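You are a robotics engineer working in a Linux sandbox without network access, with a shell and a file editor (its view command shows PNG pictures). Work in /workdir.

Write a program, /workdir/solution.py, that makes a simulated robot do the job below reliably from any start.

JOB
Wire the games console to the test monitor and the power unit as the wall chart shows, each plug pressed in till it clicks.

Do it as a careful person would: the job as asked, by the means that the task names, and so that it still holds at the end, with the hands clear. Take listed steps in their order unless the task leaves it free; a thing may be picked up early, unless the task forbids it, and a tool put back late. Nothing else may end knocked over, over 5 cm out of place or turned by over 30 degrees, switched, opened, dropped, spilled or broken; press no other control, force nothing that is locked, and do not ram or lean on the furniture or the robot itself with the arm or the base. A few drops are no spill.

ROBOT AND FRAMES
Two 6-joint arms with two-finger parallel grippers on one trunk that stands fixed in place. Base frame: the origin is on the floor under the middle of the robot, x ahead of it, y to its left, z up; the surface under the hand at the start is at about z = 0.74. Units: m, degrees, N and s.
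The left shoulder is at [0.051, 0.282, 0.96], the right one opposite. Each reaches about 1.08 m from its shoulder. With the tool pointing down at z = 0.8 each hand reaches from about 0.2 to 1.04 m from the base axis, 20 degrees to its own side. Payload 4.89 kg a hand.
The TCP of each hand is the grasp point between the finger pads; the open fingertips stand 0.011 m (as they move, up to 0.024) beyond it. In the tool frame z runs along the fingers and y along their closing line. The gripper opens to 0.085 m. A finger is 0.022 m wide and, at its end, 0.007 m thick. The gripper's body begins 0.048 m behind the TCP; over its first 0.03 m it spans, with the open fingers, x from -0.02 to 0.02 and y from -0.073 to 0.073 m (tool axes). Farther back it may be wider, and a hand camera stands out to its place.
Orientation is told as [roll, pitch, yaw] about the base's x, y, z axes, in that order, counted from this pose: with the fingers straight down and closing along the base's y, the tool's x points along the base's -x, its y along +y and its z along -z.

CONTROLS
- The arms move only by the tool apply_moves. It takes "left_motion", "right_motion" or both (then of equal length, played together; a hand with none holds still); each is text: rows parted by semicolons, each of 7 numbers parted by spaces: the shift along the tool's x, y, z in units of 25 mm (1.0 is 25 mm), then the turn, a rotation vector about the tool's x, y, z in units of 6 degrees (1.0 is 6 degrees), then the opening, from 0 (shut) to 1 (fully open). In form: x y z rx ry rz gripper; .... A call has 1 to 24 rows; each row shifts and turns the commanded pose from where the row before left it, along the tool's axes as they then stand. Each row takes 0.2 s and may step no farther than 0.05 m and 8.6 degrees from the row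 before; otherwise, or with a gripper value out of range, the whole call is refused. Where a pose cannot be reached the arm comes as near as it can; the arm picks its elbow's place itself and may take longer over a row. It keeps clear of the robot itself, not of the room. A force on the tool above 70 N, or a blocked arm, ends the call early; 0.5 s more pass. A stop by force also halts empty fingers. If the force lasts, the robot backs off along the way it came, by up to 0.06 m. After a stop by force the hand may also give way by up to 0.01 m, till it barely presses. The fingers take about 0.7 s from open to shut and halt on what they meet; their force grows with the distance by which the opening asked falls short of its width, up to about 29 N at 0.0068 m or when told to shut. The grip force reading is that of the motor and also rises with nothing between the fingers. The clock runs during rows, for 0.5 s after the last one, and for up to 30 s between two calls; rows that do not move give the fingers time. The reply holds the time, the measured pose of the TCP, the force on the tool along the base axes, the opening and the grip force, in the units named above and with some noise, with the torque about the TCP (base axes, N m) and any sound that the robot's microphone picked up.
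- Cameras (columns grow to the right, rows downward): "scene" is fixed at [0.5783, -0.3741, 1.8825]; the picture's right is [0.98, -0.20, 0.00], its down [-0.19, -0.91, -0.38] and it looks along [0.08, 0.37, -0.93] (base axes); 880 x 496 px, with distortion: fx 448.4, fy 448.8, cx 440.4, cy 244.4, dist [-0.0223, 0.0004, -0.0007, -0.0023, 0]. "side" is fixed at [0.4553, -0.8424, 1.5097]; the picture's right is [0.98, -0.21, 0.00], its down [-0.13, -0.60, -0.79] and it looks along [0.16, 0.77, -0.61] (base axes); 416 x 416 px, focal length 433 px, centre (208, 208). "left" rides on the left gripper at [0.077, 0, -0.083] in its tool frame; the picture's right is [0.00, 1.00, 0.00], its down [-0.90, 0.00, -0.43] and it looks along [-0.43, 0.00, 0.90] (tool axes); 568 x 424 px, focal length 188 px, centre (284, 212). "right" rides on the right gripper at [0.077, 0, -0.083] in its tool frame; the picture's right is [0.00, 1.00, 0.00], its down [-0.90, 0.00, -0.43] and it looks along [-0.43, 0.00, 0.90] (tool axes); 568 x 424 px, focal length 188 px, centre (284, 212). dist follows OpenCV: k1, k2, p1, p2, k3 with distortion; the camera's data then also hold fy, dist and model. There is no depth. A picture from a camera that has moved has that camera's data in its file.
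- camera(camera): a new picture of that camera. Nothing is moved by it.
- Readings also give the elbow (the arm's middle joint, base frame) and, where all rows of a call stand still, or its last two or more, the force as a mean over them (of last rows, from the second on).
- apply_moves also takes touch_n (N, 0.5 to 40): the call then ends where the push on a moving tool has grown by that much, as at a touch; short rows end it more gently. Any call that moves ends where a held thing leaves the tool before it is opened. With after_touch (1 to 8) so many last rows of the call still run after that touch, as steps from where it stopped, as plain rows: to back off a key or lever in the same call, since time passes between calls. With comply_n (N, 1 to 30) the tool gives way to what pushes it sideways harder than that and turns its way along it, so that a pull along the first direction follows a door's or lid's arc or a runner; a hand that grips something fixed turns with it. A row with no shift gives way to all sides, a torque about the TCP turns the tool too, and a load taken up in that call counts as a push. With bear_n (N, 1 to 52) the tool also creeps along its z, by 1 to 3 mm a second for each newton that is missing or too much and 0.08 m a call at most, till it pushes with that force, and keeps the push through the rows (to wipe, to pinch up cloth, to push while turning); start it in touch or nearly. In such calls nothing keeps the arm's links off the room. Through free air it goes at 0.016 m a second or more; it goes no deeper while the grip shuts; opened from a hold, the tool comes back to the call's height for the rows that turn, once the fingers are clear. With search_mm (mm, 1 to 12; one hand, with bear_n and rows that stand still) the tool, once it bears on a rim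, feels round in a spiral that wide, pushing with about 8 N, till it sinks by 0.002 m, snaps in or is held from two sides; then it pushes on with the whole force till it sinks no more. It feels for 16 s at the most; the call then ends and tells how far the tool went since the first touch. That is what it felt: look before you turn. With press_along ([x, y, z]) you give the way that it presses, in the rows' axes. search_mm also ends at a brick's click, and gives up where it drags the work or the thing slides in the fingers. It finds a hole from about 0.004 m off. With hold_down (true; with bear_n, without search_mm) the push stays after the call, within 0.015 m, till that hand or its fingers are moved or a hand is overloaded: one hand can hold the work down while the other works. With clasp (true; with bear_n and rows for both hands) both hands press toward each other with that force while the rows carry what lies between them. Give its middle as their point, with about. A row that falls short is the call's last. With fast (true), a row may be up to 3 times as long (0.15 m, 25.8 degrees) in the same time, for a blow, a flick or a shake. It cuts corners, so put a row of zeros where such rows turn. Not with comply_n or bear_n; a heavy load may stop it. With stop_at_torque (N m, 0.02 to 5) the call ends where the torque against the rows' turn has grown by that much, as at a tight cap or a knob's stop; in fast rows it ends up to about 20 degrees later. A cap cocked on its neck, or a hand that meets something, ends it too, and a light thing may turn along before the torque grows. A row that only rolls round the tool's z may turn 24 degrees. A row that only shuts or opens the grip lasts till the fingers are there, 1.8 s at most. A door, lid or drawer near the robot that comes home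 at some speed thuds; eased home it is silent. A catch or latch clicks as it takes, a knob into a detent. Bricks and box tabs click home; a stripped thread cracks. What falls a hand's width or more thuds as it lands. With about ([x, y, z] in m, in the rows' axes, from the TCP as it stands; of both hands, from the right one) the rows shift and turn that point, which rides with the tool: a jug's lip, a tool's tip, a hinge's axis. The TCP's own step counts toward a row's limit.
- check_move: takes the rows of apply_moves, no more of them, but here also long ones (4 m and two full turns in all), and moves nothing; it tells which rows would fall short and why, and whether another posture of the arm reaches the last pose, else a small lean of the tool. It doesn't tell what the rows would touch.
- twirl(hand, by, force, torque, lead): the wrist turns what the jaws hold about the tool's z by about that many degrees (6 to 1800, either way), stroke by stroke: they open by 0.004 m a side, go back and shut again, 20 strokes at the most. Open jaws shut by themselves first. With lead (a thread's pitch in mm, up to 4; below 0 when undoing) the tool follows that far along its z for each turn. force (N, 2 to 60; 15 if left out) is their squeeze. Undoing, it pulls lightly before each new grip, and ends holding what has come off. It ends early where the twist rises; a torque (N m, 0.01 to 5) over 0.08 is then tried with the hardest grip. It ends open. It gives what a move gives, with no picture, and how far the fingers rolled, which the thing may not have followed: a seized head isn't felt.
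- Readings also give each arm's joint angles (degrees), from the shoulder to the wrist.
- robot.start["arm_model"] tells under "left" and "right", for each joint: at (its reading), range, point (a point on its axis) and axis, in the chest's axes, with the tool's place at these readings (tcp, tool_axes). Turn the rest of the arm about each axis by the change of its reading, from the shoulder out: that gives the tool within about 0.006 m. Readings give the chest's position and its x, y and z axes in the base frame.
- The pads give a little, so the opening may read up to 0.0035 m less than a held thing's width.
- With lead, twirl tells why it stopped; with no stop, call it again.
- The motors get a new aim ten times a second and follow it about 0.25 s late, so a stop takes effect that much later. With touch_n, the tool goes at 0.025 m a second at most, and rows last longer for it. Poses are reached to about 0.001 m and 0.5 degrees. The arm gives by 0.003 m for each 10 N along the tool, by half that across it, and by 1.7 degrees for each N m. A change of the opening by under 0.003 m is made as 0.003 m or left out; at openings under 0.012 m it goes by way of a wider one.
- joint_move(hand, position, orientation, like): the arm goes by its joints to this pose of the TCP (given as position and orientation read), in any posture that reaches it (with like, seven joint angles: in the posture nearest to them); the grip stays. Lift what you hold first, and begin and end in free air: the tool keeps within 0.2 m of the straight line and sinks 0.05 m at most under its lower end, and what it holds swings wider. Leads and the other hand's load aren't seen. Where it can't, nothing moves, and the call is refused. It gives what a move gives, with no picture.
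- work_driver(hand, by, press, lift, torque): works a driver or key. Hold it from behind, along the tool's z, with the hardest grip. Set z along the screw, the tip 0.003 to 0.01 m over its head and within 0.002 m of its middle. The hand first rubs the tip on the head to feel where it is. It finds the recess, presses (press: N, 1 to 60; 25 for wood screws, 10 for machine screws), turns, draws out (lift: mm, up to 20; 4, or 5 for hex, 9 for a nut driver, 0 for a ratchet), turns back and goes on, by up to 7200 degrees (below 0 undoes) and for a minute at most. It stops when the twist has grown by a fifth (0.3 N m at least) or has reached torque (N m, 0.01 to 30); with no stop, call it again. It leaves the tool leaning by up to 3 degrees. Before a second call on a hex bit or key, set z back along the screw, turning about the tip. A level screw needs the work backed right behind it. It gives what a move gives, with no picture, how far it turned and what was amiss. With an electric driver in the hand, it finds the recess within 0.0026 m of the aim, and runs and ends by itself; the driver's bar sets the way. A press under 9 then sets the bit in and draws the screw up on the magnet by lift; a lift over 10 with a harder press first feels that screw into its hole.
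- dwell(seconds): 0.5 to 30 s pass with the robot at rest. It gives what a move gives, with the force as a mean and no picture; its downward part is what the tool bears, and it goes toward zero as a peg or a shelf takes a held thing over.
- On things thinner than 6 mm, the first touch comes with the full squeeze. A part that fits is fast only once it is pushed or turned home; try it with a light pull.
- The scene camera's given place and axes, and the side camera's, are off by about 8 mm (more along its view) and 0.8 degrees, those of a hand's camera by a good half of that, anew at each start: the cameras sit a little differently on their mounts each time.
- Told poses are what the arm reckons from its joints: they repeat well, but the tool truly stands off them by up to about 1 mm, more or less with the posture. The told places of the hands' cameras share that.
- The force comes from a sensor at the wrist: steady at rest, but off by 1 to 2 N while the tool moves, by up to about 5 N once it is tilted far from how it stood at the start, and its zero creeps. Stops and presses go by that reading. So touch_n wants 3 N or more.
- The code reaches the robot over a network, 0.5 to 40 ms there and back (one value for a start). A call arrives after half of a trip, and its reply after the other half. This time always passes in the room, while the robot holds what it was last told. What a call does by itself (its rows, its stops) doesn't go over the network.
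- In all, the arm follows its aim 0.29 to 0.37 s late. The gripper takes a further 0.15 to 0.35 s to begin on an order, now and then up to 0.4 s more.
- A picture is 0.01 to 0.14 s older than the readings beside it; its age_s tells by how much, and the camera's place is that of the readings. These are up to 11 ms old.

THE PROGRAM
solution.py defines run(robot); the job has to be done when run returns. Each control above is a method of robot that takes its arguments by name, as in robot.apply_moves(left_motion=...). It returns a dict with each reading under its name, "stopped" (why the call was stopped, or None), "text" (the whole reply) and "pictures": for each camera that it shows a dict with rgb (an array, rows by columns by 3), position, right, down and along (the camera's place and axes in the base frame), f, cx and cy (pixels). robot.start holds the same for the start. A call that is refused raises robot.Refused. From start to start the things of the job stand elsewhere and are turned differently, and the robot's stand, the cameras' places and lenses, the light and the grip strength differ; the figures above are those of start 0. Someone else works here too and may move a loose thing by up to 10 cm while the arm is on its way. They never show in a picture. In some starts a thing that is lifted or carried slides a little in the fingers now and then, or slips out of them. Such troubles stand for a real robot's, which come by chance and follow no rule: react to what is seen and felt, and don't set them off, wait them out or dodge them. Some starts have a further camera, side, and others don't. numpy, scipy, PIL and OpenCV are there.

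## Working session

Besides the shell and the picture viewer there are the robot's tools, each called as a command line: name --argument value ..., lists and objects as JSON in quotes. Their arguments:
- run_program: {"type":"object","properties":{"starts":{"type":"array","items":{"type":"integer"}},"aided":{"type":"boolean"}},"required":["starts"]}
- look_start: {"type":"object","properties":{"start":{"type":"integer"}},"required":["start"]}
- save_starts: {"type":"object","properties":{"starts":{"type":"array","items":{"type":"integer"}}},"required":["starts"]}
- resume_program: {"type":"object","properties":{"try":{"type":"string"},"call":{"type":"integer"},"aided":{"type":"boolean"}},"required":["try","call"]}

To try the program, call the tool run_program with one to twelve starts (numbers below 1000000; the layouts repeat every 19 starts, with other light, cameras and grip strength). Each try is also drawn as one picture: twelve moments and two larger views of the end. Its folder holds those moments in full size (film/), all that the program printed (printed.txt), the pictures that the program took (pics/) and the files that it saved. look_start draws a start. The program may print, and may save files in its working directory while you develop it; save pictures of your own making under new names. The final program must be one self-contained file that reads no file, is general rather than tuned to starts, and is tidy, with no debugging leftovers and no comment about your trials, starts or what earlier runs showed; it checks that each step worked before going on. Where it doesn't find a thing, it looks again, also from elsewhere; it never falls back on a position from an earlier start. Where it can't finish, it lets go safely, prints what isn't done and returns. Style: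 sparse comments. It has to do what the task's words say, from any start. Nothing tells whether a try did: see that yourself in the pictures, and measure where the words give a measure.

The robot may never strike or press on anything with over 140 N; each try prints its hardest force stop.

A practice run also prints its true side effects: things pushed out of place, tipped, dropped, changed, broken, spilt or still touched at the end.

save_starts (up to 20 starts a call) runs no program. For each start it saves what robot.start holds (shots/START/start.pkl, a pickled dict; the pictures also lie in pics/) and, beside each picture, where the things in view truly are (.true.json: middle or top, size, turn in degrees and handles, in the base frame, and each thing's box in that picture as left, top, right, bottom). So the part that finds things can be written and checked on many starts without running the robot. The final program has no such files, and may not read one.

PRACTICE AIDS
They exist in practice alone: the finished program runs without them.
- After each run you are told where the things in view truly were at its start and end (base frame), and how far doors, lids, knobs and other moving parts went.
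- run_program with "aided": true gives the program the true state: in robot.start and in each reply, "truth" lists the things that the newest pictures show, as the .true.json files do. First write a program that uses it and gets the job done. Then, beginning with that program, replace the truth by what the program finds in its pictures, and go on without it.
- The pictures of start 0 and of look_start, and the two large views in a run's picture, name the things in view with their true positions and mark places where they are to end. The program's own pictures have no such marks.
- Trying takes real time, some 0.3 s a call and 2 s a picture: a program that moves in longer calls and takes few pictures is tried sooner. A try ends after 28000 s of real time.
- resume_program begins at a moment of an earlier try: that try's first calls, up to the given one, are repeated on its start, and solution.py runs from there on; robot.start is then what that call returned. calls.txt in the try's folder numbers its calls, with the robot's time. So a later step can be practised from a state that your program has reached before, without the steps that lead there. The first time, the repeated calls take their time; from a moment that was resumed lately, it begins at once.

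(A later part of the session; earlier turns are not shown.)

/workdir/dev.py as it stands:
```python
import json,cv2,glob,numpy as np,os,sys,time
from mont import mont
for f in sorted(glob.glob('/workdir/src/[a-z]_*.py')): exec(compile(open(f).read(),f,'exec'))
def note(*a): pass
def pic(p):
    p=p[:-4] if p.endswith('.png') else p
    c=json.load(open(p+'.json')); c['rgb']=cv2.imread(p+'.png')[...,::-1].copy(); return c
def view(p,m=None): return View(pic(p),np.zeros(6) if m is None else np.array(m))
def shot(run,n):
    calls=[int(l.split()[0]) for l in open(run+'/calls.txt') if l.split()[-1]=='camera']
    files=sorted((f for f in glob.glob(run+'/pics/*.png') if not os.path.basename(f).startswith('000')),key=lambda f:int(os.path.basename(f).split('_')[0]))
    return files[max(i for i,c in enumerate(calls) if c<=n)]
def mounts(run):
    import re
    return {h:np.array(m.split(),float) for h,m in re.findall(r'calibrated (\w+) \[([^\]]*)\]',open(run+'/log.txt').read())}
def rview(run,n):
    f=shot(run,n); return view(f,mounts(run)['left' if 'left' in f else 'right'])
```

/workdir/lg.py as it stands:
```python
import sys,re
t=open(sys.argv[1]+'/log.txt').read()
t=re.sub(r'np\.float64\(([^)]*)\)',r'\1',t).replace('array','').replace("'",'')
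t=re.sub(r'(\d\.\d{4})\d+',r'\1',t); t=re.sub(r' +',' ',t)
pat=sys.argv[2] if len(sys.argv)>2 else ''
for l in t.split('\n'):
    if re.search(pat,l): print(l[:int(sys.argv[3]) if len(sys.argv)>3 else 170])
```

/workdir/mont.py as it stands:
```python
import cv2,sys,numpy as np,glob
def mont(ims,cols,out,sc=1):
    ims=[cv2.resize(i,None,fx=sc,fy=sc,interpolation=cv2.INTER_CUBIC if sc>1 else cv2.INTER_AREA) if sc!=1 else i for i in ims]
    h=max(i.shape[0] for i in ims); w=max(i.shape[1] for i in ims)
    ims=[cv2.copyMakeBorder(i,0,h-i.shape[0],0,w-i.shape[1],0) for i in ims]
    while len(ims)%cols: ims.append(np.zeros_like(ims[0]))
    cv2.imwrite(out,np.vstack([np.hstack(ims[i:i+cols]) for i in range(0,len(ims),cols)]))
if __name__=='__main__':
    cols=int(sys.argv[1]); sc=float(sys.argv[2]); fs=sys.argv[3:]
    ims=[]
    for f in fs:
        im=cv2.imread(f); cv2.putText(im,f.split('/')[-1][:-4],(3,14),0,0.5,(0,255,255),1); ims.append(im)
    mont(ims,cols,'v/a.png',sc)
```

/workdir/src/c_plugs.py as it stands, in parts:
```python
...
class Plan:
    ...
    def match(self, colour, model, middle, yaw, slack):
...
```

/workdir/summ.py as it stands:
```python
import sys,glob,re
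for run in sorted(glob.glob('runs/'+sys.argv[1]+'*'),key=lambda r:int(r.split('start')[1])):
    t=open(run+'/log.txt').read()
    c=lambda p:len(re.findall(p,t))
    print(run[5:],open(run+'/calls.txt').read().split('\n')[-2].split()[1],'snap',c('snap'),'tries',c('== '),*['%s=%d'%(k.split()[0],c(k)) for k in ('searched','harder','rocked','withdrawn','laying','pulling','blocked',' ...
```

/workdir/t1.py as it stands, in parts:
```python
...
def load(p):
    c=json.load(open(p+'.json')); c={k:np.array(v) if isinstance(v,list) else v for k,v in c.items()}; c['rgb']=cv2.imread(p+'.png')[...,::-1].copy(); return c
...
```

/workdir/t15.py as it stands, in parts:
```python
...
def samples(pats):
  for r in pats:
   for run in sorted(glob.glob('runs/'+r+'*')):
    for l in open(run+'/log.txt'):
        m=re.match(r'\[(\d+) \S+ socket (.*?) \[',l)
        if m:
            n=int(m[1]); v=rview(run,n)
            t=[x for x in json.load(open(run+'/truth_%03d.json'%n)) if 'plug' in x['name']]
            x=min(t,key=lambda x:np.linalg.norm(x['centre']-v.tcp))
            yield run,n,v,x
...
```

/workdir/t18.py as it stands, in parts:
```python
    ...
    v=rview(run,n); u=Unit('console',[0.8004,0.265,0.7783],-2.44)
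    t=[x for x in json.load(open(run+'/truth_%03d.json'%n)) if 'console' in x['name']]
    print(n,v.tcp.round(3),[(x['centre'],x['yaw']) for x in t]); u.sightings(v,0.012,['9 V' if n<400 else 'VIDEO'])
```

run_program --starts '[1,0,2,4,8,17]' --aided true

```text
start 1: the program ran to its end; ended at 819 s after 458 calls; force stops 0; side effects: none; picture: runs/020_start1/film.png
truly, at the start (base frame, m): yellow phono lead middle [0.71, 0.119, 0.743]; yellow phono plug middle [0.719, 0.379, 0.746], turned 178.0 degrees; yellow phono plug middle [0.7, -0.142, 0.746], turned 178.0 degrees; white phono lead middle [0.663, -0.022, 0.743]; white phono plug middle [0.629, 0.23, 0.746], turned 177.0 degrees; white phono plug middle [0.717, -0.273, 0.746], turned -170.0 degrees; red phono lead middle [0.577, 0.009, 0.743]; red phono plug middle [0.525, 0.264, 0.746], turned -168.0 degrees; red phono plug middle [0.633, -0.245, 0.746], turned -167.0 degrees; grey supply lead middle [0.657, -0.087, 0.743]; grey supply plug middle [0.619, 0.165, 0.746], turned 177.0 degrees; grey supply plug middle [0.699, -0.342, 0.746], turned -174.0 degrees; grey supply lead middle [0.641, -0.048, 0.743]; grey supply plug middle [0.681, 0.211, 0.746], turned 173.0 degrees; grey supply plug middle [0.603, -0.307, 0.746], turned 173.0 degrees; power unit middle [0.856, -0.227, 0.773], turned -91.0 degrees
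truly, at the end (base frame, m): yellow phono lead middle [0.69, 0.174, 0.758]; yellow phono plug middle [0.791, 0.351, 0.778], turned 90.0 degrees; yellow phono plug middle [0.791, 0.068, 0.778], turned -88.0 degrees; white phono lead middle [0.68, 0.173, 0.754]; white phono plug middle [0.791, 0.309, 0.778], turned 90.0 degrees; white phono plug middle [0.791, 0.026, 0.778], turned -91.0 degrees; red phono lead middle [0.703, 0.095, 0.771]; red phono plug middle [0.791, 0.267, 0.778], turned -89.0 degrees; red phono plug middle [0.791, -0.016, 0.778], turned -90.0 degrees; grey supply lead middle [0.696, -0.114, 0.764]; grey supply plug middle [0.792, -0.085, 0.778], turned 87.0 degrees; grey supply plug middle [0.792, -0.263, 0.778], turned -93.0 degrees; grey supply lead middle [0.693, -0.008, 0.757]; grey supply plug middle [0.792, 0.167, 0.778], turned 91.0 degrees; grey supply plug middle [0.792, -0.191, 0.778], turned -91.0 degrees; duster middle [0.61, -0.645, 0.762], its own corners [[0.583, -0.7, 0.741], [0.496, -0.625, 0.741], [0.63, -0.671, 0.792], [0.699, -0.716, 0.743]], 20% lying open
missing []

start 0: the program ran to its end; ended at 871 s after 507 calls; force stops 0; side effects: none; picture: runs/020_start0/film.png
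truly, at the start (base frame, m): yellow phono lead middle [0.664, 0.064, 0.743]; yellow phono plug middle [0.64, 0.323, 0.746], turned -175.0 degrees; yellow phono plug middle [0.688, -0.196, 0.746], turned -175.0 degrees; white phono lead middle [0.6, -0.061, 0.743]; white phono plug middle [0.629, 0.197, 0.746], turned 176.0 degrees; white phono plug middle [0.55, -0.315, 0.746], turned 168.0 degrees; red phono lead middle [0.517, -0.018, 0.743]; red phono plug middle [0.565, 0.237, 0.746], turned 166.0 degrees; red phono plug middle [0.477, -0.276, 0.746], turned 170.0 degrees; grey supply lead middle [0.659, -0.13, 0.743]; grey supply plug middle [0.639, 0.131, 0.746], turned -174.0 degrees; grey supply plug middle [0.678, -0.391, 0.746], turned -176.0 degrees; grey supply lead middle [0.595, -0.138, 0.743]; grey supply plug middle [0.569, 0.12, 0.746], turned 179.0 degrees; grey supply plug middle [0.635, -0.396, 0.746], turned -180.0 degrees; games console middle [0.872, 0.216, 0.802], turned -84.0 degrees
truly, at the end (base frame, m): yellow phono lead middle [0.683, 0.137, 0.757]; yellow phono plug middle [0.791, 0.308, 0.778], turned 90.0 degrees; yellow phono plug middle [0.791, 0.013, 0.778], turned -88.0 degrees; white phono lead middle [0.696, 0.082, 0.759]; white phono plug middle [0.791, 0.266, 0.778], turned 90.0 degrees; white phono plug middle [0.791, -0.028, 0.778], turned -89.0 degrees; red phono lead middle [0.688, 0.09, 0.756]; red phono plug middle [0.791, 0.224, 0.778], turned 90.0 degrees; red phono plug middle [0.791, -0.07, 0.778], turned -90.0 degrees; grey supply lead middle [0.701, -0.055, 0.76]; grey supply plug middle [0.792, 0.124, 0.778], turned 91.0 degrees; grey supply plug middle [0.792, -0.257, 0.778], turned -91.0 degrees;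 grey supply lead middle [0.633, -0.259, 0.749]; grey supply plug middle [0.792, -0.14, 0.778], turned 90.0 degrees; grey supply plug middle [0.666, -0.481, 0.746], turned -154.0 degrees; duster middle [0.61, -0.695, 0.762], its own corners [[0.583, -0.75, 0.741], [0.496, -0.675, 0.741], [0.63, -0.721, 0.792], [0.699, -0.766, 0.743]], 20% lying open
missing ['power unit 12 V']

start 2: the program ran to its end; ended at 974 s after 554 calls; force stops 0; side effects: none; picture: runs/020_start2/film.png
truly, at the start (base frame, m): yellow phono lead middle [0.638, 0.13, 0.743]; yellow phono plug middle [0.574, 0.383, 0.746], turned -164.0 degrees; yellow phono plug middle [0.702, -0.123, 0.746], turned -166.0 degrees; white phono lead middle [0.727, -0.07, 0.743]; white phono plug middle [0.726, 0.19, 0.746], turned 180.0 degrees; white phono plug middle [0.73, -0.331, 0.746], turned -180.0 degrees; red phono lead middle [0.533, 0.053, 0.743]; red phono plug middle [0.587, 0.306, 0.746], turned 171.0 degrees; red phono plug middle [0.498, -0.199, 0.746], turned -175.0 degrees; grey supply lead middle [0.748, -0.01, 0.743]; grey supply plug middle [0.73, 0.251, 0.746], turned -175.0 degrees; grey supply plug middle [0.769, -0.27, 0.746], turned -176.0 degrees; grey supply lead middle [0.533, -0.026, 0.743]; grey supply plug middle [0.533, 0.229, 0.746], turned 169.0 degrees; grey supply plug middle [0.524, -0.284, 0.746], turned 173.0 degrees; games console middle [0.858, 0.262, 0.802], turned -90.0 degrees
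truly, at the end (base frame, m): yellow phono lead middle [0.612, 0.17, 0.749]; yellow phono plug middle [0.579, 0.4, 0.746], turned 174.0 degrees; yellow phono plug middle [0.791, 0.056, 0.778], turned -90.0 degrees; white phono lead middle [0.679, 0.134, 0.756]; white phono plug middle [0.791, 0.289, 0.778], turned 89.0 degrees; white phono plug middle [0.791, 0.013, 0.778], turned -90.0 degrees; red phono lead middle [0.671, 0.109, 0.754]; red phono plug middle [0.787, 0.247, 0.777], turned 91.0 degrees; red phono plug middle [0.791, -0.028, 0.778], turned -90.0 degrees; grey supply lead middle [0.696, -0.028, 0.754]; grey supply plug middle [0.791, 0.147, 0.778], turned 91.0 degrees; grey supply plug middle [0.792, -0.213, 0.778], turned -90.0 degrees; grey supply lead middle [0.608, -0.18, 0.75]; grey supply plug middle [0.791, -0.099, 0.778], turned 91.0 degrees; grey supply plug middle [0.535, -0.4, 0.746], turned 179.0 degrees; duster middle [0.61, -0.645, 0.762], its own corners [[0.583, -0.699, 0.741], [0.497, -0.625, 0.741], [0.63, -0.671, 0.792], [0.699, -0.716, 0.743]], 20% lying open
missing ['console VIDEO', 'console R', 'power unit 12 V']

start 4: the program ran to its end; ended at 875 s after 548 calls; force stops 0; side effects: none; picture: runs/020_start4/film.png
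truly, at the start (base frame, m): yellow phono lead middle [0.775, -0.062, 0.742]; yellow phono plug middle [0.773, 0.198, 0.746], turned -180.0 degrees; yellow phono plug middle [0.776, -0.322, 0.746], turned -179.0 degrees; white phono lead middle [0.556, -0.025, 0.744]; white phono plug middle [0.553, 0.236, 0.746], turned -179.0 degrees; white phono plug middle [0.579, -0.285, 0.746], turned -177.0 degrees; red phono lead middle [0.518, 0.012, 0.743]; red phono plug middle [0.521, 0.273, 0.746], turned 180.0 degrees; red phono plug middle [0.518, -0.248, 0.746], turned 178.0 degrees; grey supply lead middle [0.581, -0.066, 0.743]; grey supply plug middle [0.648, 0.183, 0.746], turned 165.0 degrees; grey supply plug middle [0.513, -0.314, 0.746], turned 167.0 degrees; grey supply lead middle [0.594, -0.149, 0.743]; grey supply plug middle [0.643, 0.108, 0.746], turned 169.0 degrees; grey supply plug middle [0.546, -0.405, 0.746], turned 170.0 degrees; games console middle [0.904, 0.145, 0.802], turned -90.0 degrees
truly, at the end (base frame, m): yellow phono lead middle [0.775, -0.062, 0.743]; yellow phono plug middle [0.773, 0.198, 0.746], turned -180.0 degrees; yellow phono plug middle [0.776, -0.322, 0.746], turned -180.0 degrees; white phono lead middle [0.687, -0.011, 0.756]; white phono plug middle [0.791, 0.195, 0.778], turned 90.0 degrees; white phono plug middle [0.649, -0.267, 0.746], turned 149.0 degrees; red phono lead middle [0.687, 0.01, 0.758]; red phono plug middle [0.791, 0.153, 0.778], turned 90.0 degrees; red phono plug middle [0.791, -0.138, 0.778], turned -90.0 degrees; grey supply lead middle [0.695, -0.125, 0.755]; grey supply plug middle [0.792, 0.053, 0.778], turned 91.0 degrees; grey supply plug middle [0.792, -0.313, 0.778], turned -91.0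 degrees; grey supply lead middle [0.69, -0.246, 0.76]; grey supply plug middle [0.792, -0.208, 0.778], turned 90.0 degrees; grey supply plug middle [0.792, -0.386, 0.778], turned -91.0 degrees; duster middle [0.61, -0.745, 0.762], its own corners [[0.583, -0.799, 0.741], [0.497, -0.725, 0.741], [0.63, -0.771, 0.792], [0.699, -0.816, 0.743]], 20% lying open
missing ['console VIDEO', 'monitor VIDEO', 'monitor L']

start 8: the program ran to its end; ended at 623 s after 379 calls; force stops 0; side effects: none; picture: runs/020_start8/film.png
truly, at the start (base frame, m): yellow phono lead middle [0.835, -0.022, 0.743]; yellow phono plug middle [0.801, 0.237, 0.746], turned -173.0 degrees; yellow phono plug middle [0.885, -0.278, 0.746], turned -168.0 degrees; white phono lead middle [0.797, -0.077, 0.743]; white phono plug middle [0.774, 0.183, 0.746], turned -175.0 degrees; white phono plug middle [0.822, -0.336, 0.746], turned -175.0 degrees; red phono lead middle [0.592, -0.022, 0.743]; red phono plug middle [0.594, 0.239, 0.746], turned -180.0 degrees; red phono plug middle [0.594, -0.282, 0.746], turned -180.0 degrees; grey supply lead middle [0.866, -0.085, 0.743]; grey supply plug middle [0.876, 0.176, 0.746], turned 178.0 degrees; grey supply plug middle [0.859, -0.347, 0.746], turned 180.0 degrees; grey supply lead middle [0.667, -0.191, 0.743]; grey supply plug middle [0.629, 0.068, 0.746], turned -171.0 degrees; grey supply plug middle [0.707, -0.449, 0.746], turned -171.0 degrees
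truly, at the end (base frame, m): yellow phono lead middle [0.805, 0.016, 0.749]; yellow phono plug middle [0.891, 0.201, 0.778], turned 90.0 degrees; yellow phono plug middle [0.869, -0.225, 0.746], turned -157.0 degrees; white phono lead middle [0.775, 0.014, 0.754]; white phono plug middle [0.891, 0.159, 0.778], turned 90.0 degrees; white phono plug middle [0.891, -0.134, 0.778], turned -90.0 degrees; red phono lead middle [0.774, -0.03, 0.756]; red phono plug middle [0.891, 0.117, 0.778], turned 90.0 degrees; red phono plug middle [0.891, -0.176, 0.778], turned -90.0 degrees; grey supply lead middle [0.866, -0.085, 0.743]; grey supply plug middle [0.876, 0.176, 0.746], turned 178.0 degrees; grey supply plug middle [0.859, -0.347, 0.746], turned 180.0 degrees; grey supply lead middle [0.797, -0.168, 0.757]; grey supply plug middle [0.892, 0.017, 0.778], turned 91.0 degrees; grey supply plug middle [0.892, -0.355, 0.778], turned -90.0 degrees; duster middle [0.71, -0.795, 0.762], its own corners [[0.683, -0.85, 0.741], [0.596, -0.775, 0.741], [0.73, -0.821, 0.792], [0.799, -0.866, 0.743]], 20% lying open
missing ['monitor VIDEO', 'monitor 12 V', 'power unit 12 V']

start 17: the program ran to its end; ended at 955 s after 550 calls; force stops 0; side effects: none; picture: runs/020_start17/film.png
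truly, at the start (base frame, m): yellow phono lead middle [0.633, 0.031, 0.743]; yellow phono plug middle [0.624, 0.291, 0.746], turned -173.0 degrees; yellow phono plug middle [0.643, -0.229, 0.746], turned -173.0 degrees; white phono lead middle [0.57, -0.08, 0.743]; white phono plug middle [0.577, 0.18, 0.746], turned 179.0 degrees; white phono plug middle [0.564, -0.341, 0.746], turned 179.0 degrees; red phono lead middle [0.458, -0.053, 0.743]; red phono plug middle [0.475, 0.207, 0.746], turned 177.0 degrees; red phono plug middle [0.444, -0.313, 0.746], turned 177.0 degrees; grey supply lead middle [0.638, -0.022, 0.743]; grey supply plug middle [0.593, 0.235, 0.746], turned -169.0 degrees; grey supply plug middle [0.703, -0.275, 0.746], turned -166.0 degrees; grey supply lead middle [0.577, -0.126, 0.743]; grey supply plug middle [0.513, 0.127, 0.746], turned -165.0 degrees; grey supply plug middle [0.645, -0.378, 0.746], turned -165.0 degrees; games console middle [0.809, 0.148, 0.802], turned -87.0 degrees
truly, at the end (base frame, m): yellow phono lead middle [0.619, 0.107, 0.748]; yellow phono plug middle [0.636, 0.35, 0.746], turned 177.0 degrees; yellow phono plug middle [0.741, -0.043, 0.778], turned -89.0 degrees; white phono lead middle [0.637, 0.023, 0.758]; white phono plug middle [0.741, 0.199, 0.778], turned 90.0 degrees; white phono plug middle [0.741, -0.085, 0.778], turned -89.0 degrees; red phono lead middle [0.625, 0.014, 0.755]; red phono plug middle [0.741, 0.157, 0.778], turned 90.0 degrees; red phono plug middle [0.741, -0.127, 0.778], turned -90.0 degrees; grey supply lead middle [0.653, -0.115, 0.757]; grey supply plug middle [0.742, 0.057, 0.778], turned 91.0 degrees; grey supply plug middle [0.741, -0.312, 0.778], turned -93.0 degrees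; grey supply lead middle [0.657, -0.227, 0.761]; grey supply plug middle [0.742, -0.197, 0.778], turned -106.0 degrees; grey supply plug middle [0.738, -0.385, 0.778], turned -92.0 degrees; duster middle [0.56, -0.745, 0.762], its own corners [[0.533, -0.8, 0.741], [0.446, -0.725, 0.741], [0.58, -0.771, 0.792], [0.649, -0.816, 0.743]], 20% lying open
missing ['console VIDEO']
```

```bash
cd /workdir; python3 summ.py 020; for s in 0 2 17; do echo "--- $s"; python3 lg.py runs/020_start$s '==|searched|harder|rocked|withdrawn|laying|pulling|blocked|LOST|seek|carry|limit|higher|no place' 140 | tail -22; done
```

```text
020_start0 871.2 snap 9 tries 18 harder=2 rocked=1 missing ['power unit 12 V']
020_start1 819.3 snap 10 tries 12 searched=1 harder=3 rocked=2 missing []
020_start2 974.4 snap 7 tries 17 searched=3 harder=7 rocked=3 withdrawn=1 pulling=3 LOST=1 carry=1 missing ['console VIDEO', 'console R', 'power unit 12 V']
020_start4 874.6 snap 7 tries 36 searched=1 harder=4 rocked=2 pulling=2 missing ['console VIDEO', 'monitor VIDEO', 'monitor L']
020_start8 623.1 snap 7 tries 24 harder=1 rocked=1 missing ['monitor VIDEO', 'monitor 12 V', 'power unit 12 V']
020_start17 954.9 snap 9 tries 13 searched=2 harder=2 rocked=2 pulling=1 blocked=1 missing ['console VIDEO']
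--- 0
[126 200s] == monitor R right 0.0 by right
[157 261s] == monitor L right 0.0 by right
[185 320s] == monitor VIDEO right 0.0 by right
[209 370s] harder 22 travel [3.3 0.2 0.3] False [-21.5 -2.9 3.7]
[211 373s] rocked travel [9.1 0.3 2.3] True [-0.5 3.6 -0.3]
[218 384s] == console 9 V left -0.0 by left
[263 459s] == power unit 9 V right 0.0 by right
[296 516s] == monitor 12 V left -8.0 by left
[323 570s] harder 22 travel [8.5 1. 0.5] True [-18.6 6.5 3.2]
[330 582s] == power unit 12 V right 0.0 by right
[339 593s] == power unit 12 V right 0.0 by right
[348 608s] == power unit 12 V right 0.0 by right
[357 621s] == power unit 12 V right 0.0 by right
[366 634s] == power unit 12 V right 0.0 by right
[375 648s] == power unit 12 V right 0.0 by right
[384 661s] == power unit 12 V right 0.0 by right
[393 674s] == power unit 12 V right 0.0 by right
[398 685s] == console R left -0.0 by left
[404 693s] == console R left -0.0 by left
[432 743s] == console L left -0.0 by left
[477 821s] == console VIDEO left -0.0 by left
--- 2
[366 648s] == power unit 12 V right 0.0 by right
[369 650s] pulling out grey at [ 0.5894 -0.1312 0.746 ] 44.0 cost 4.0 of 23
[377 664s] carry ended ght hand): the force on the tool changed by as much as was asked; the [0.0282 0.0259 0.0009] [3.8 0. 0.5] 0.0032
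[380 667s] == power unit 12 V right 0.0 by right
[389 679s] == power unit 12 V right 0.0 by right
[407 711s] == power unit 12 V right 0.0 by right
[410 713s] pulling out grey at [ 0.6482 -0.1033 0.746 ] -164.0 cost 4.0 of 24
[422 740s] == power unit 12 V right 0.0 by right
[428 752s] == console L left -0.0 by left
[459 814s] searched travel [ 2.1 -9.9 0. ] False 
[460 816s] harder 22 travel [ 7.2 -10.1 0.3] True [-14.8 3.6 -0.6]
[465 822s] == console R left -0.0 by left
[495 887s] searched travel [ 5.3 -7.6 4.2] False 
[496 888s] harder 22 travel [ 7. -9.6 3.1] False [-19. 1.9 -7.6]
[502 898s] rocked travel [13.8 -9.7 8.1] False [-0.8 5.6 0. ]
[503 900s] harder 30 travel [13.9 -9.7 8.1] False [-28.6 3. 3.8]
[509 909s] rocked travel [ 13.6 -10.6 8.3] False [-0.2 6.6 3.3]
[510 910s] harder 36 travel [ 13.6 -10.5 8.3] False [-35.8 7.6 9.2]
[511 912s] harder 45 travel [ 13.7 -10.5 8.4] False [-46.5 7.4 11.7]
[517 922s] rocked travel [ 13.6 -10.8 8. ] False [-0.1 6.3 3.2]
[521 928s] withdrawn True
[521 928s] LOST
--- 17
[130 198s] == monitor VIDEO right 0.0 by right
[157 261s] searched travel [ 8.4 -1.5 -1.3] True it sank and bears again, or is held from two sides; the com
[161 266s] == monitor L right 0.0 by right
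[188 332s] searched travel [4.8 0.4 1.4] False it sank and bears again, or is held from two sides; the com
[189 334s] harder 22 travel [5.2 0.5 1.5] False [-23.1 -3.6 6.3]
[192 339s] rocked travel [ 9.4 0.3 -0.3] True [-0.7 2.5 -0.6]
[197 344s] == monitor R right 0.0 by right
[228 404s] == console 9 V left -0.0 by left
[237 418s] blocked at 0.0108
[240 422s] == console 9 V left -0.0 by left
[243 424s] pulling out grey at [0.6007 0.1891 0.746 ] 98.0 cost 6.0 of 20
[254 443s] == console 9 V left -0.0 by left
[297 516s] == power unit 9 V right 0.0 by right
[327 572s] == monitor 12 V left -4.0 by left
[351 627s] harder 22 travel [4.4 0.5 0.5] False [-22. 8.2 4.3]
[354 632s] rocked travel [8.5 0.7 0.3] True [-3.8 -0.2 0.1]
[361 643s] == power unit 12 V right 0.0 by right
[364 648s] == power unit 12 V right 0.0 by right
[372 671s] == power unit 12 V right 0.0 by right
[402 722s] == console R left -0.0 by left
[430 773s] == console L left -0.0 by left
```

```bash
cd /workdir && cat > sh.py <<'E'
from dev import *
ims=[]
for a in sys.argv[2:]:
    if ':' in a:
        st,a=a.split(':'); run='runs/%s_start%s'%(sys.argv[1],st)
    im=cv2.imread(shot(run,int(a)))[:340].copy(); cv2.putText(im,st+':'+a,(3,14),0,0.5,(0,0,255),1); ims.append(im)
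mont(ims,min(3,len(ims)),'v/a.png')
E
python3 lg.py runs/020_start0 'found' 150 | awk -F'[][ ]' '$2>325 && $2<345'; echo; python3 lg.py runs/020_start2 '' 170 | awk -F'[][ ]' '$2>362 && $2<470' | grep -v neigh;  python3 sh.py 020 0:333 338 2:369 383 388 410 425 452 488
```

```text
[333 586s] found []
[336 589s] found []
[339 593s] found [(g, ([ 0.85 , -0.193]), -24, 0.71)]
[342 599s] found []

[363 645s] pinched roll 0 touch -0.0001 width 0.0028 table 0.7403
[366 648s] == power unit 12 V right 0.0 by right
[369 650s] found [(g12 V, ([ 0.619, -0.109]), 36, 0.73)]
[369 650s] pulling out grey at [ 0.5894 -0.1312 0.746 ] 44.0 cost 4.0 of 23
[375 661s] pinched roll 0 touch 0.0000 width 0.0032 table 0.7403
[377 664s] carry ended ght hand): the force on the tool changed by as much as was asked; the [0.0282 0.0259 0.0009] [3.8 0. 0.5] 0.0032
[380 667s] == power unit 12 V right 0.0 by right
[383 669s] found []
[386 675s] found []
[389 679s] found [(g, ([ 0.687, -0.011]), -82, 0.71)]
[389 679s] == power unit 12 V right 0.0 by right
[392 682s] found [(g12 V, ([ 0.622, -0.115]), 28, 0.73)]
[395 689s] found [(g12 V, ([ 0.614, -0.119]), -154, 0.72)]
[398 697s] found [(g12 V, ([ 0.614, -0.119]), -154, 0.72)]
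[404 707s] pinched roll 0 touch 0.0000 width 0.0028 table 0.7403
[407 711s] == power unit 12 V right 0.0 by right
[410 713s] found [(g12 V, ([ 0.615, -0.119]), -152, 0.71)]
[410 713s] pulling out grey at [ 0.6482 -0.1033 0.746 ] -164.0 cost 4.0 of 24
[417 733s] pinched roll 0 touch 0.0003 width 0.0024 table 0.7406
[422 740s] == power unit 12 V right 0.0 by right
[425 742s] found []
[428 752s] == console L left -0.0 by left
[431 756s] found [(w, ([0.733, 0.288]), 80, 0.89), (r, ([0.572, 0.333]), 84, 0.88)]
[434 761s] found [(y, ([0.576, 0.399]), 96, 0.89), (w, ([0.732, 0.288]), 80, 0.89)]
[440 772s] pinched roll 0 touch -0.0003 width 0.0116 table 0.7399
[448 787s] socket console L [0.8004 0.3107 0.778 ] [-0.654 -1.0584 0. ] -0.1
[448 787s] held drop 0.0195 [-26.75 0. 19.5 ] 0.0
[453 797s] touch [ 1.6 -0.2 -0.3]
[454 800s] pressed travel [1.2 0.3 0.3] False [-21.1 1.6 3.7]
[459 814s] searched travel [ 2.1 -9.9 0. ] False 
[460 816s] heard: : snap
[460 816s] harder 22 travel [ 7.2 -10.1 0.3] True [-14.8 3.6 -0.6]
[465 822s] == console R left -0.0 by left
[468 826s] found [(r, ([0.572, 0.334]), 82, 0.94)]
```

View /workdir/v/a.png

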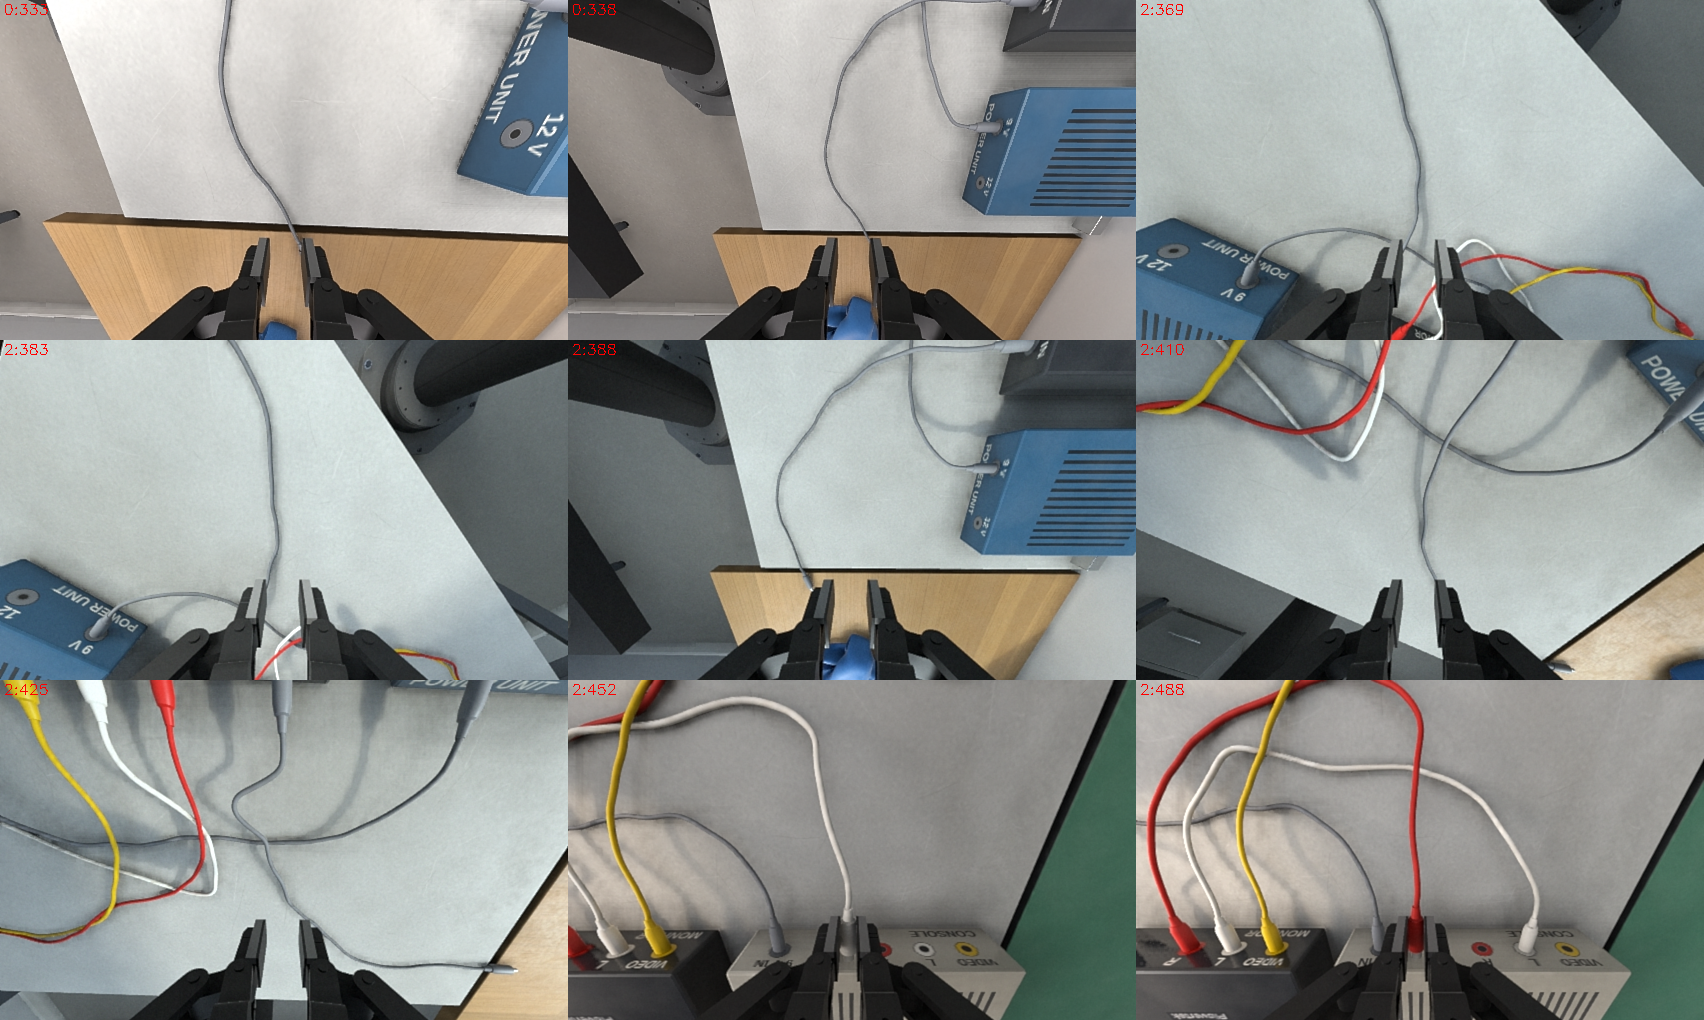

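```bash
cd /workdir && cat > presses.py <<'E'
from dev import *
import re
only=len(sys.argv)>2
for run in sorted(glob.glob('runs/'+sys.argv[1]+'*'),key=lambda r:int(r.split('start')[1])):
    log=open(run+'/log.txt').read().split('\n')
    nums=lambda s:[float(x) for x in re.findall(r'-?\d+\.?\d*',s)]
    for i,l in enumerate(log):
        m=re.match(r'\[(\d+) \S+ socket (.*?) \[',l)
        if not m or 'held' not in log[i+1]: continue
        n=int(m[1]); v=rview(run,n); h=nums(log[i+1].split('drop')[1])
        try:
            t=[x for x in json.load(open(run+'/truth_%03d.json'%n)) if 'plug' in x['name']]
            x=min(t,key=lambda x:np.linalg.norm(x['centre']-v.tcp))
            c=(x['centre']-v.tcp)@v.tool*1000; th=np.radians(90-x['tilt']); tip=c+18*np.array([-np.cos(th),0,np.sin(th)])
            err='e(%.1f,%.1f) p%d/%d'%(h[1]-tip[0],h[3]-tip[2],h[4],90-x['tilt'])
        except Exception: err='p%d'%h[4]
        out=[]
        for k in log[i+2:i+20]:
            if '==' in k: break
            w=k.split('] ',1)[1] if k else ''
            if w.startswith('touch'): out.append('t%.1f'%nums(w)[0])
            elif 'travel' in w: q=nums(w.split('travel')[1]); out.append('%s(%.1f,%.1f,%.1f)%s'%(w[0],*q[:3],'!' if 'True' in w else ''))
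        if not only or len(out)!=2 or '!' not in out[1]: print(run.split('start')[1],n,m[2].replace('power unit','P').replace('monitor','M').replace('console','C'),'d%.1f'%(h[0]*1000),err,*out[:5])
E
python3 presses.py 020
```

```text
0 146 M R d19.5 e(1.3,1.2) p2/0 t0.5 p(7.1,0.1,0.4)!
0 174 M L d19.5 e(-0.2,0.9) p0/0 t1.8 p(7.1,0.6,0.1)!
0 202 M VIDEO d19.5 e(1.6,0.9) p3/0 t-0.0 p(3.3,0.2,0.3) h(3.3,0.2,0.3) r(9.1,0.3,2.3)!
0 250 C 9 V d22.1 e(-0.1,-0.3) p-3/-3 t1.6 p(6.4,0.0,0.2)!
0 283 P 9 V d19.5 e(1.0,0.8) p1/0 t1.4 p(6.4,-0.2,0.2)!
0 316 M 12 V d22.3 e(-0.9,-1.0) p-5/-4 t-1.7 p(4.5,1.0,0.7) h(8.5,1.0,0.5)!
0 421 C R d19.5 e(-0.8,-0.3) p0/0 t0.5 p(7.0,-0.5,-0.3)!
0 449 C L d21.3 e(-0.6,0.5) p1/0 t0.5 p(7.0,-0.6,0.1)!
0 494 C VIDEO d19.5 e(0.0,-0.6) p1/0 t0.2 p(7.0,-0.5,0.7)!
1 111 M R d21.8 e(1.4,0.8) p5/3 t0.6 p(6.0,0.0,1.0)!
1 139 M L d19.5 e(1.6,0.7) p1/1 t1.0 p(6.8,0.5,0.2)!
1 167 M VIDEO d19.5 e(1.6,0.7) p-4/-2 t-0.8 p(4.4,-0.1,0.9) h(4.4,-0.1,0.9) r(8.3,-0.3,-1.6)!
1 213 C 9 V d21.9 e(1.9,-0.6) p-2/-2 t-0.7 p(4.3,-0.4,1.2) h(7.9,-0.5,1.2)!
1 244 P 9 V d19.5 e(0.7,2.4) p-2/-2 t-0.5 p(9.0,-0.5,-1.6)!
1 275 M 12 V d21.2 e(1.2,-0.9) p0/0 t-1.2 p(7.4,0.5,-0.4)!
1 311 P 12 V d19.5 e(1.4,-0.6) p-9/-4 t-0.7 p(0.5,-0.2,0.4) s(8.1,-0.9,0.0)!
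1 350 C R d19.5 e(1.0,-0.0) p1/0 t0.6 p(6.9,-0.4,0.5)!
1 415 C L d19.5 e(0.9,-1.2) p-1/0 t1.0 p(6.8,-0.6,0.3)!
1 443 C VIDEO d19.5 e(1.6,-1.0) p3/0 t-0.6 p(4.8,-0.4,0.3) h(5.2,-0.4,0.4) r(7.9,-0.7,1.2)!
2 123 M L d19.5 e(0.8,0.5) p0/0 t2.7 p(7.0,-0.1,-0.5)!
2 151 M R d19.5 e(1.4,0.4) p1/0 t1.1 p(7.2,0.2,-0.4)!
2 179 M VIDEO d19.5 e(1.0,0.6) p1/0 t1.3 p(3.0,-0.3,-0.6) s(4.1,-0.6,-0.7) h(8.2,-0.3,-0.1)!
2 227 C 9 V d22.7 e(1.8,0.3) p1/0 t-0.3 p(6.9,-0.7,0.2)!
2 271 P 9 V d19.5 e(2.0,1.5) p0/-1 t1.5 p(8.1,-0.4,-0.5)!
2 301 M 12 V d19.5 e(1.4,-1.6) p-2/0 t0.6 p(4.4,0.6,0.6) h(6.9,0.8,0.7)!
2 448 C L d19.5 e(0.8,-0.5) p0/0 t1.6 p(1.2,0.3,0.3) s(2.1,-9.9,0.0) h(7.2,-10.1,0.3)!
2 485 C R d22.2 e(2.0,-1.9) p-3/0 t-0.8 p(2.6,0.6,0.5) s(5.3,-7.6,4.2) h(7.0,-9.6,3.1) r(13.8,-9.7,8.1)
4 148 M R d21.0 e(1.0,1.9) p1/-1 t-0.1 p(1.4,0.4,-1.2) s(4.1,-0.8,-5.0) h(5.1,-1.2,-5.1) r(10.2,-1.2,-4.2)
4 353 C 9 V d19.5 e(0.1,-0.7) p-1/0 t1.9 p(7.6,-0.1,0.4)!
4 383 P 9 V d19.5 e(1.6,0.7) p-1/0 t0.5 p(8.4,-0.8,-0.7)!
4 413 M 12 V d19.5 e(4.2,1.4) p8/0 t-2.9 p(4.7,0.4,-1.2) h(4.8,0.4,-1.2) r(10.6,1.2,1.1)!
4 447 P 12 V d19.5 e(1.9,0.6) p-1/0 t-0.2 p(9.6,-1.7,0.1)!
4 481 C R d19.5 e(-0.0,0.3) p1/0 t2.0 p(7.5,-0.7,-0.2)!
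4 509 C L d19.5 e(-0.7,-0.9) p-1/0 t2.7 p(4.1,-0.2,0.4) h(8.1,-0.3,0.0)!
8 119 M L d19.5 e(0.0,0.4) p1/0 t0.2 p(7.8,-0.5,0.4)!
8 147 M R d19.5 e(0.1,1.5) p2/0 t0.6 p(6.5,-0.5,-0.5)!
8 213 C 9 V d22.3 e(0.5,0.6) p-5/-5 t0.5 p(7.8,0.3,0.2)!
8 246 P 9 V d19.5 e(-0.2,-0.3) p-1/0 t1.0 p(7.7,-0.2,0.9)!
8 306 C R d19.5 e(0.8,0.2) p2/0 t-0.2 p(3.6,-0.3,-0.6) h(3.7,-0.3,-0.6) r(7.4,-0.2,-0.4)!
8 338 C VIDEO d19.5 e(-0.2,0.3) p1/-1 t0.8 p(6.8,-0.1,0.0)!
8 366 C L d19.5 e(-0.8,0.6) p0/0 t1.3 p(7.0,-0.2,0.7)!
17 147 M VIDEO d19.5 e(1.0,1.4) p2/0 t0.1 p(0.3,0.1,0.4) s(8.4,-1.5,-1.3)!
17 178 M L d19.5 e(1.0,0.1) p0/0 t2.5 p(0.8,0.1,0.9) s(4.8,0.4,1.4) h(5.2,0.5,1.5) r(9.4,0.3,-0.3)!
17 214 M R d19.5 e(1.2,1.3) p1/0 t2.0 p(6.9,-0.2,0.3)!
17 283 C 9 V d21.9 e(-0.9,1.9) p-6/-4 t1.3 p(8.4,-0.3,-1.7)!
17 314 P 9 V d20.2 e(1.4,-0.3) p-1/0 t1.5 p(7.7,0.1,0.6)!
17 344 M 12 V d19.5 e(0.2,-0.3) p1/2 t-0.2 p(4.4,0.5,0.5) h(4.4,0.5,0.5) r(8.5,0.7,0.3)!
17 389 P 12 V d19.5 e(1.1,-0.1) p-1/0 t2.7 p(6.4,-0.2,-0.1)!
17 419 C R d19.5 e(-0.6,-0.3) p0/0 t1.0 p(7.1,-0.4,0.0)!
17 447 C L d19.5 e(0.4,-0.3) p-1/0 t1.0 p(7.9,-0.4,-1.5)!
```

```bash
cd /workdir && python3 lg.py runs/020_start4 '' 150 | awk -F'[][ ]' '$2>55 && $2<270' | cut -c1-150 | sed 's/(\[ */[/g; s/\])/]/g' | awk 'NR<48'; python3 lg.py runs/020_start17 '' 150 | tail -14 | cut -c1-100
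```

```text
[63 91s] located monitor [ 0.7906 -0.1243 0.7782] -4.2193
[68 103s] shoved monitor 0.097 0.0168
[75 109s] located monitor [ 0.7996 -0.1328 0.7782] 0.6669
[79 117s] located console [0.7973 0.1466 0.7802] -1.0939
[83 126s] shoved console 0.0 0.0034
[91 133s] located console [0.799 0.1451 0.7802] -0.5860
[94 137s] found [(y, [0.775, 0.196], 86, 0.94), (g, [0.649, 0.181], 74, 0.92), (g, [0.644, 0.104], 76, 0.82)]
[97 142s] found [(y, [0.773, 0.193], 88, 0.94), (w, [0.552, 0.233], 90, 0.89), (r, [0.52 , 0.272], 90, 0.95), (g, [0.647, 0.179], 72, 0.86), (
[101 151s] found [(y, [0.777, -0.317], -90, 0.94), (r, [0.518, -0.245], -94, 0.94), (g, [0.515, -0.31 ], -102, 0.89)]
[104 155s] found [(y, [0.774, -0.316], -92, 0.93), (w, [0.461, -0.469], -86, 0.62), (g, [0.548, -0.4 ], -100, 0.9), (g, [0.515, -0.31 ], -
[104 155s] == monitor L right 0.0 by right
[107 159s] found [(w, [0.456, -0.467], -84, 0.6), (g, [0.545, -0.398], -98, 0.82)]
[107 159s] neighbours 0 0 covered False
[113 169s] pinched roll 0 touch -0.0004 width 0.0000 table 0.7396
[116 173s] == monitor L right 0.0 by right
[119 175s] found [(g, [0.546, -0.398], -98, 0.84)]
[122 178s] found [(w, [0.577, -0.282], -90, 0.77), (w, [0.462, -0.467], -84, 0.58)]
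[122 178s] == monitor L right 0.0 by right
[125 181s] found [(w, [0.578, -0.282], -92, 0.72), (w, [0.461, -0.394], -86, 0.59), (r, [0.518, -0.244], -94, 0.93), (g, [0.515, -0.309], 
[125 181s] == monitor VIDEO right 0.0 by right
[128 185s] found [(y, [0.776, -0.318], -90, 0.93)]
[128 185s] == monitor R right 0.0 by right
[131 188s] found [(r, [0.518, -0.244], -94, 0.93)]
[131 188s] neighbours 0 79 covered False
[140 201s] pinched roll 0 touch 0.0027 width 0.0115 table 0.7396
[148 220s] socket monitor R [ 0.8001 -0.1374 0.7782] [0.3616 1.3986 0. ] 0.5
[148 220s] held drop 0.0210 [-25.9966 0. 21.2269] 1.0
[153 230s] touch [-0.1 -0.4 0.1]
[154 232s] pressed travel [ 1.4 0.4 -1.2] False [-21.4 -4.3 2.3]
[159 253s] searched travel [ 4.1 -0.8 -5. ] False 
[160 255s] harder 22 travel [ 5.1 -1.2 -5.1] False [-23.6 -1.2 2.9]
[166 265s] rocked travel [10.2 -1.2 -4.2] False [ 0.9 -0.2 0.5]
[167 267s] heard: : snap
[167 267s] harder 30 travel [13.3 -1.1 -4.1] True [-28.8 -1.4 5.6]
[172 272s] == monitor L right 0.0 by right
[175 277s] found [(g, [0.514, -0.305], -96, 0.85), (g, [0.546, -0.399], -98, 0.8)]
[175 277s] == monitor L right 0.0 by right
[178 279s] found [(g, [0.545, -0.398], -98, 0.84)]
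[181 283s] found []
[184 287s] found []
[188 294s] found []
[191 297s] found [(w, [0.552, 0.234], 90, 0.9)]
[195 305s] found []
[198 309s] found [(w, [0.458, -0.469], -86, 0.61)]
[198 309s] == monitor L right 0.0 by right
[201 311s] found [(w, [0.456, -0.467], -86, 0.62), (g, [0.546, -0.398], -96, 0.84)]
[201 311s] neighbours 0 0 covered False
[510 899s] found []
[514 907s] found []
[517 910s] found []
[521 918s] found []
[524 920s] found []
[527 924s] found []
[530 928s] found []
[533 931s] found []
[536 934s] found []
[540 943s] found []
[543 946s] found []
[546 949s] found []
[549 952s] found []
```

```bash
cd /workdir && python3 lg.py runs/020_start8 '' 150 | sed 's/(\[ */[/g; s/\])/]/g' | awk -F'[][ ]' '($2>60 && $2<105) || ($2>155 && $2<175) || ($2>255 && $2<266)'; python3 sh.py 020 4:128 172 180 8:103 165 260 17:459 462 2:524
```

```text
[64 99s] shoved monitor 0.0 0.0005
[71 105s] located monitor [ 0.9019 -0.1701 0.7778] 0.1632
[75 115s] located console [0.9006 0.1096 0.7782] -0.0162
[79 125s] shoved console 0.0 -0.0001
[86 132s] located console [0.9014 0.1088 0.7782] -0.0324
[89 136s] found [(g, [0.63 , 0.063], 100, 0.87), (g, [0.876, 0.171], 86, 0.85)]
[92 142s] found [(y, [0.802, 0.235], 94, 0.95), (w, [0.774, 0.18 ], 92, 0.89), (r, [0.594, 0.236], 90, 0.94), (g, [0.631, 0.063], 100, 0.85)]
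[96 151s] found [(y, [0.885, -0.273], -80, 0.92), (w, [0.823, -0.335], -86, 0.78), (r, [0.595, -0.278], -92, 0.94), (g, [0.86 , -0.342], -
[99 156s] found [(w, [0.823, -0.334], -86, 0.85), (g, [0.708, -0.444], -80, 0.87), (g, [0.861, -0.341], -90, 0.83)]
[99 156s] == monitor VIDEO right 0.0 by right
[102 162s] found [(y, [0.885, -0.275], -82, 0.92), (w, [0.821, -0.336], -90, 0.67)]
[102 162s] == monitor L right 0.0 by right
[158 268s] == monitor VIDEO right 0.0 by right
[161 271s] found [(y, [0.886, -0.275], -80, 0.93)]
[161 271s] no place on the cord
[161 271s] == monitor VIDEO right 0.0 by right
[164 274s] found [(y, [0.886, -0.275], -80, 0.93)]
[164 274s] no place on the cord
[164 274s] == monitor VIDEO right 0.0 by right
[167 277s] found [(y, [0.885, -0.275], -82, 0.92)]
[167 277s] no place on the cord
[167 277s] == monitor VIDEO right 0.0 by right
[170 280s] found [(y, [0.885, -0.275], -82, 0.92)]
[170 280s] no place on the cord
[170 280s] == monitor VIDEO right 0.0 by right
[173 283s] found [(y, [0.885, -0.275], -80, 0.93)]
[173 283s] no place on the cord
[173 283s] == monitor VIDEO right 0.0 by right
[262 432s] found [(g, [0.876, 0.172], 86, 0.72)]
[262 432s] == monitor 12 V right 0.0 by left
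[265 436s] found [(y, [0.802, 0.235], 96, 0.92), (w, [0.784, 0.271], 66, 0.77), (g12 V, [0.877, 0.172], 88, 0.8)]
[265 436s] no place on the cord
[265 436s] == monitor 12 V right 0.0 by left
```

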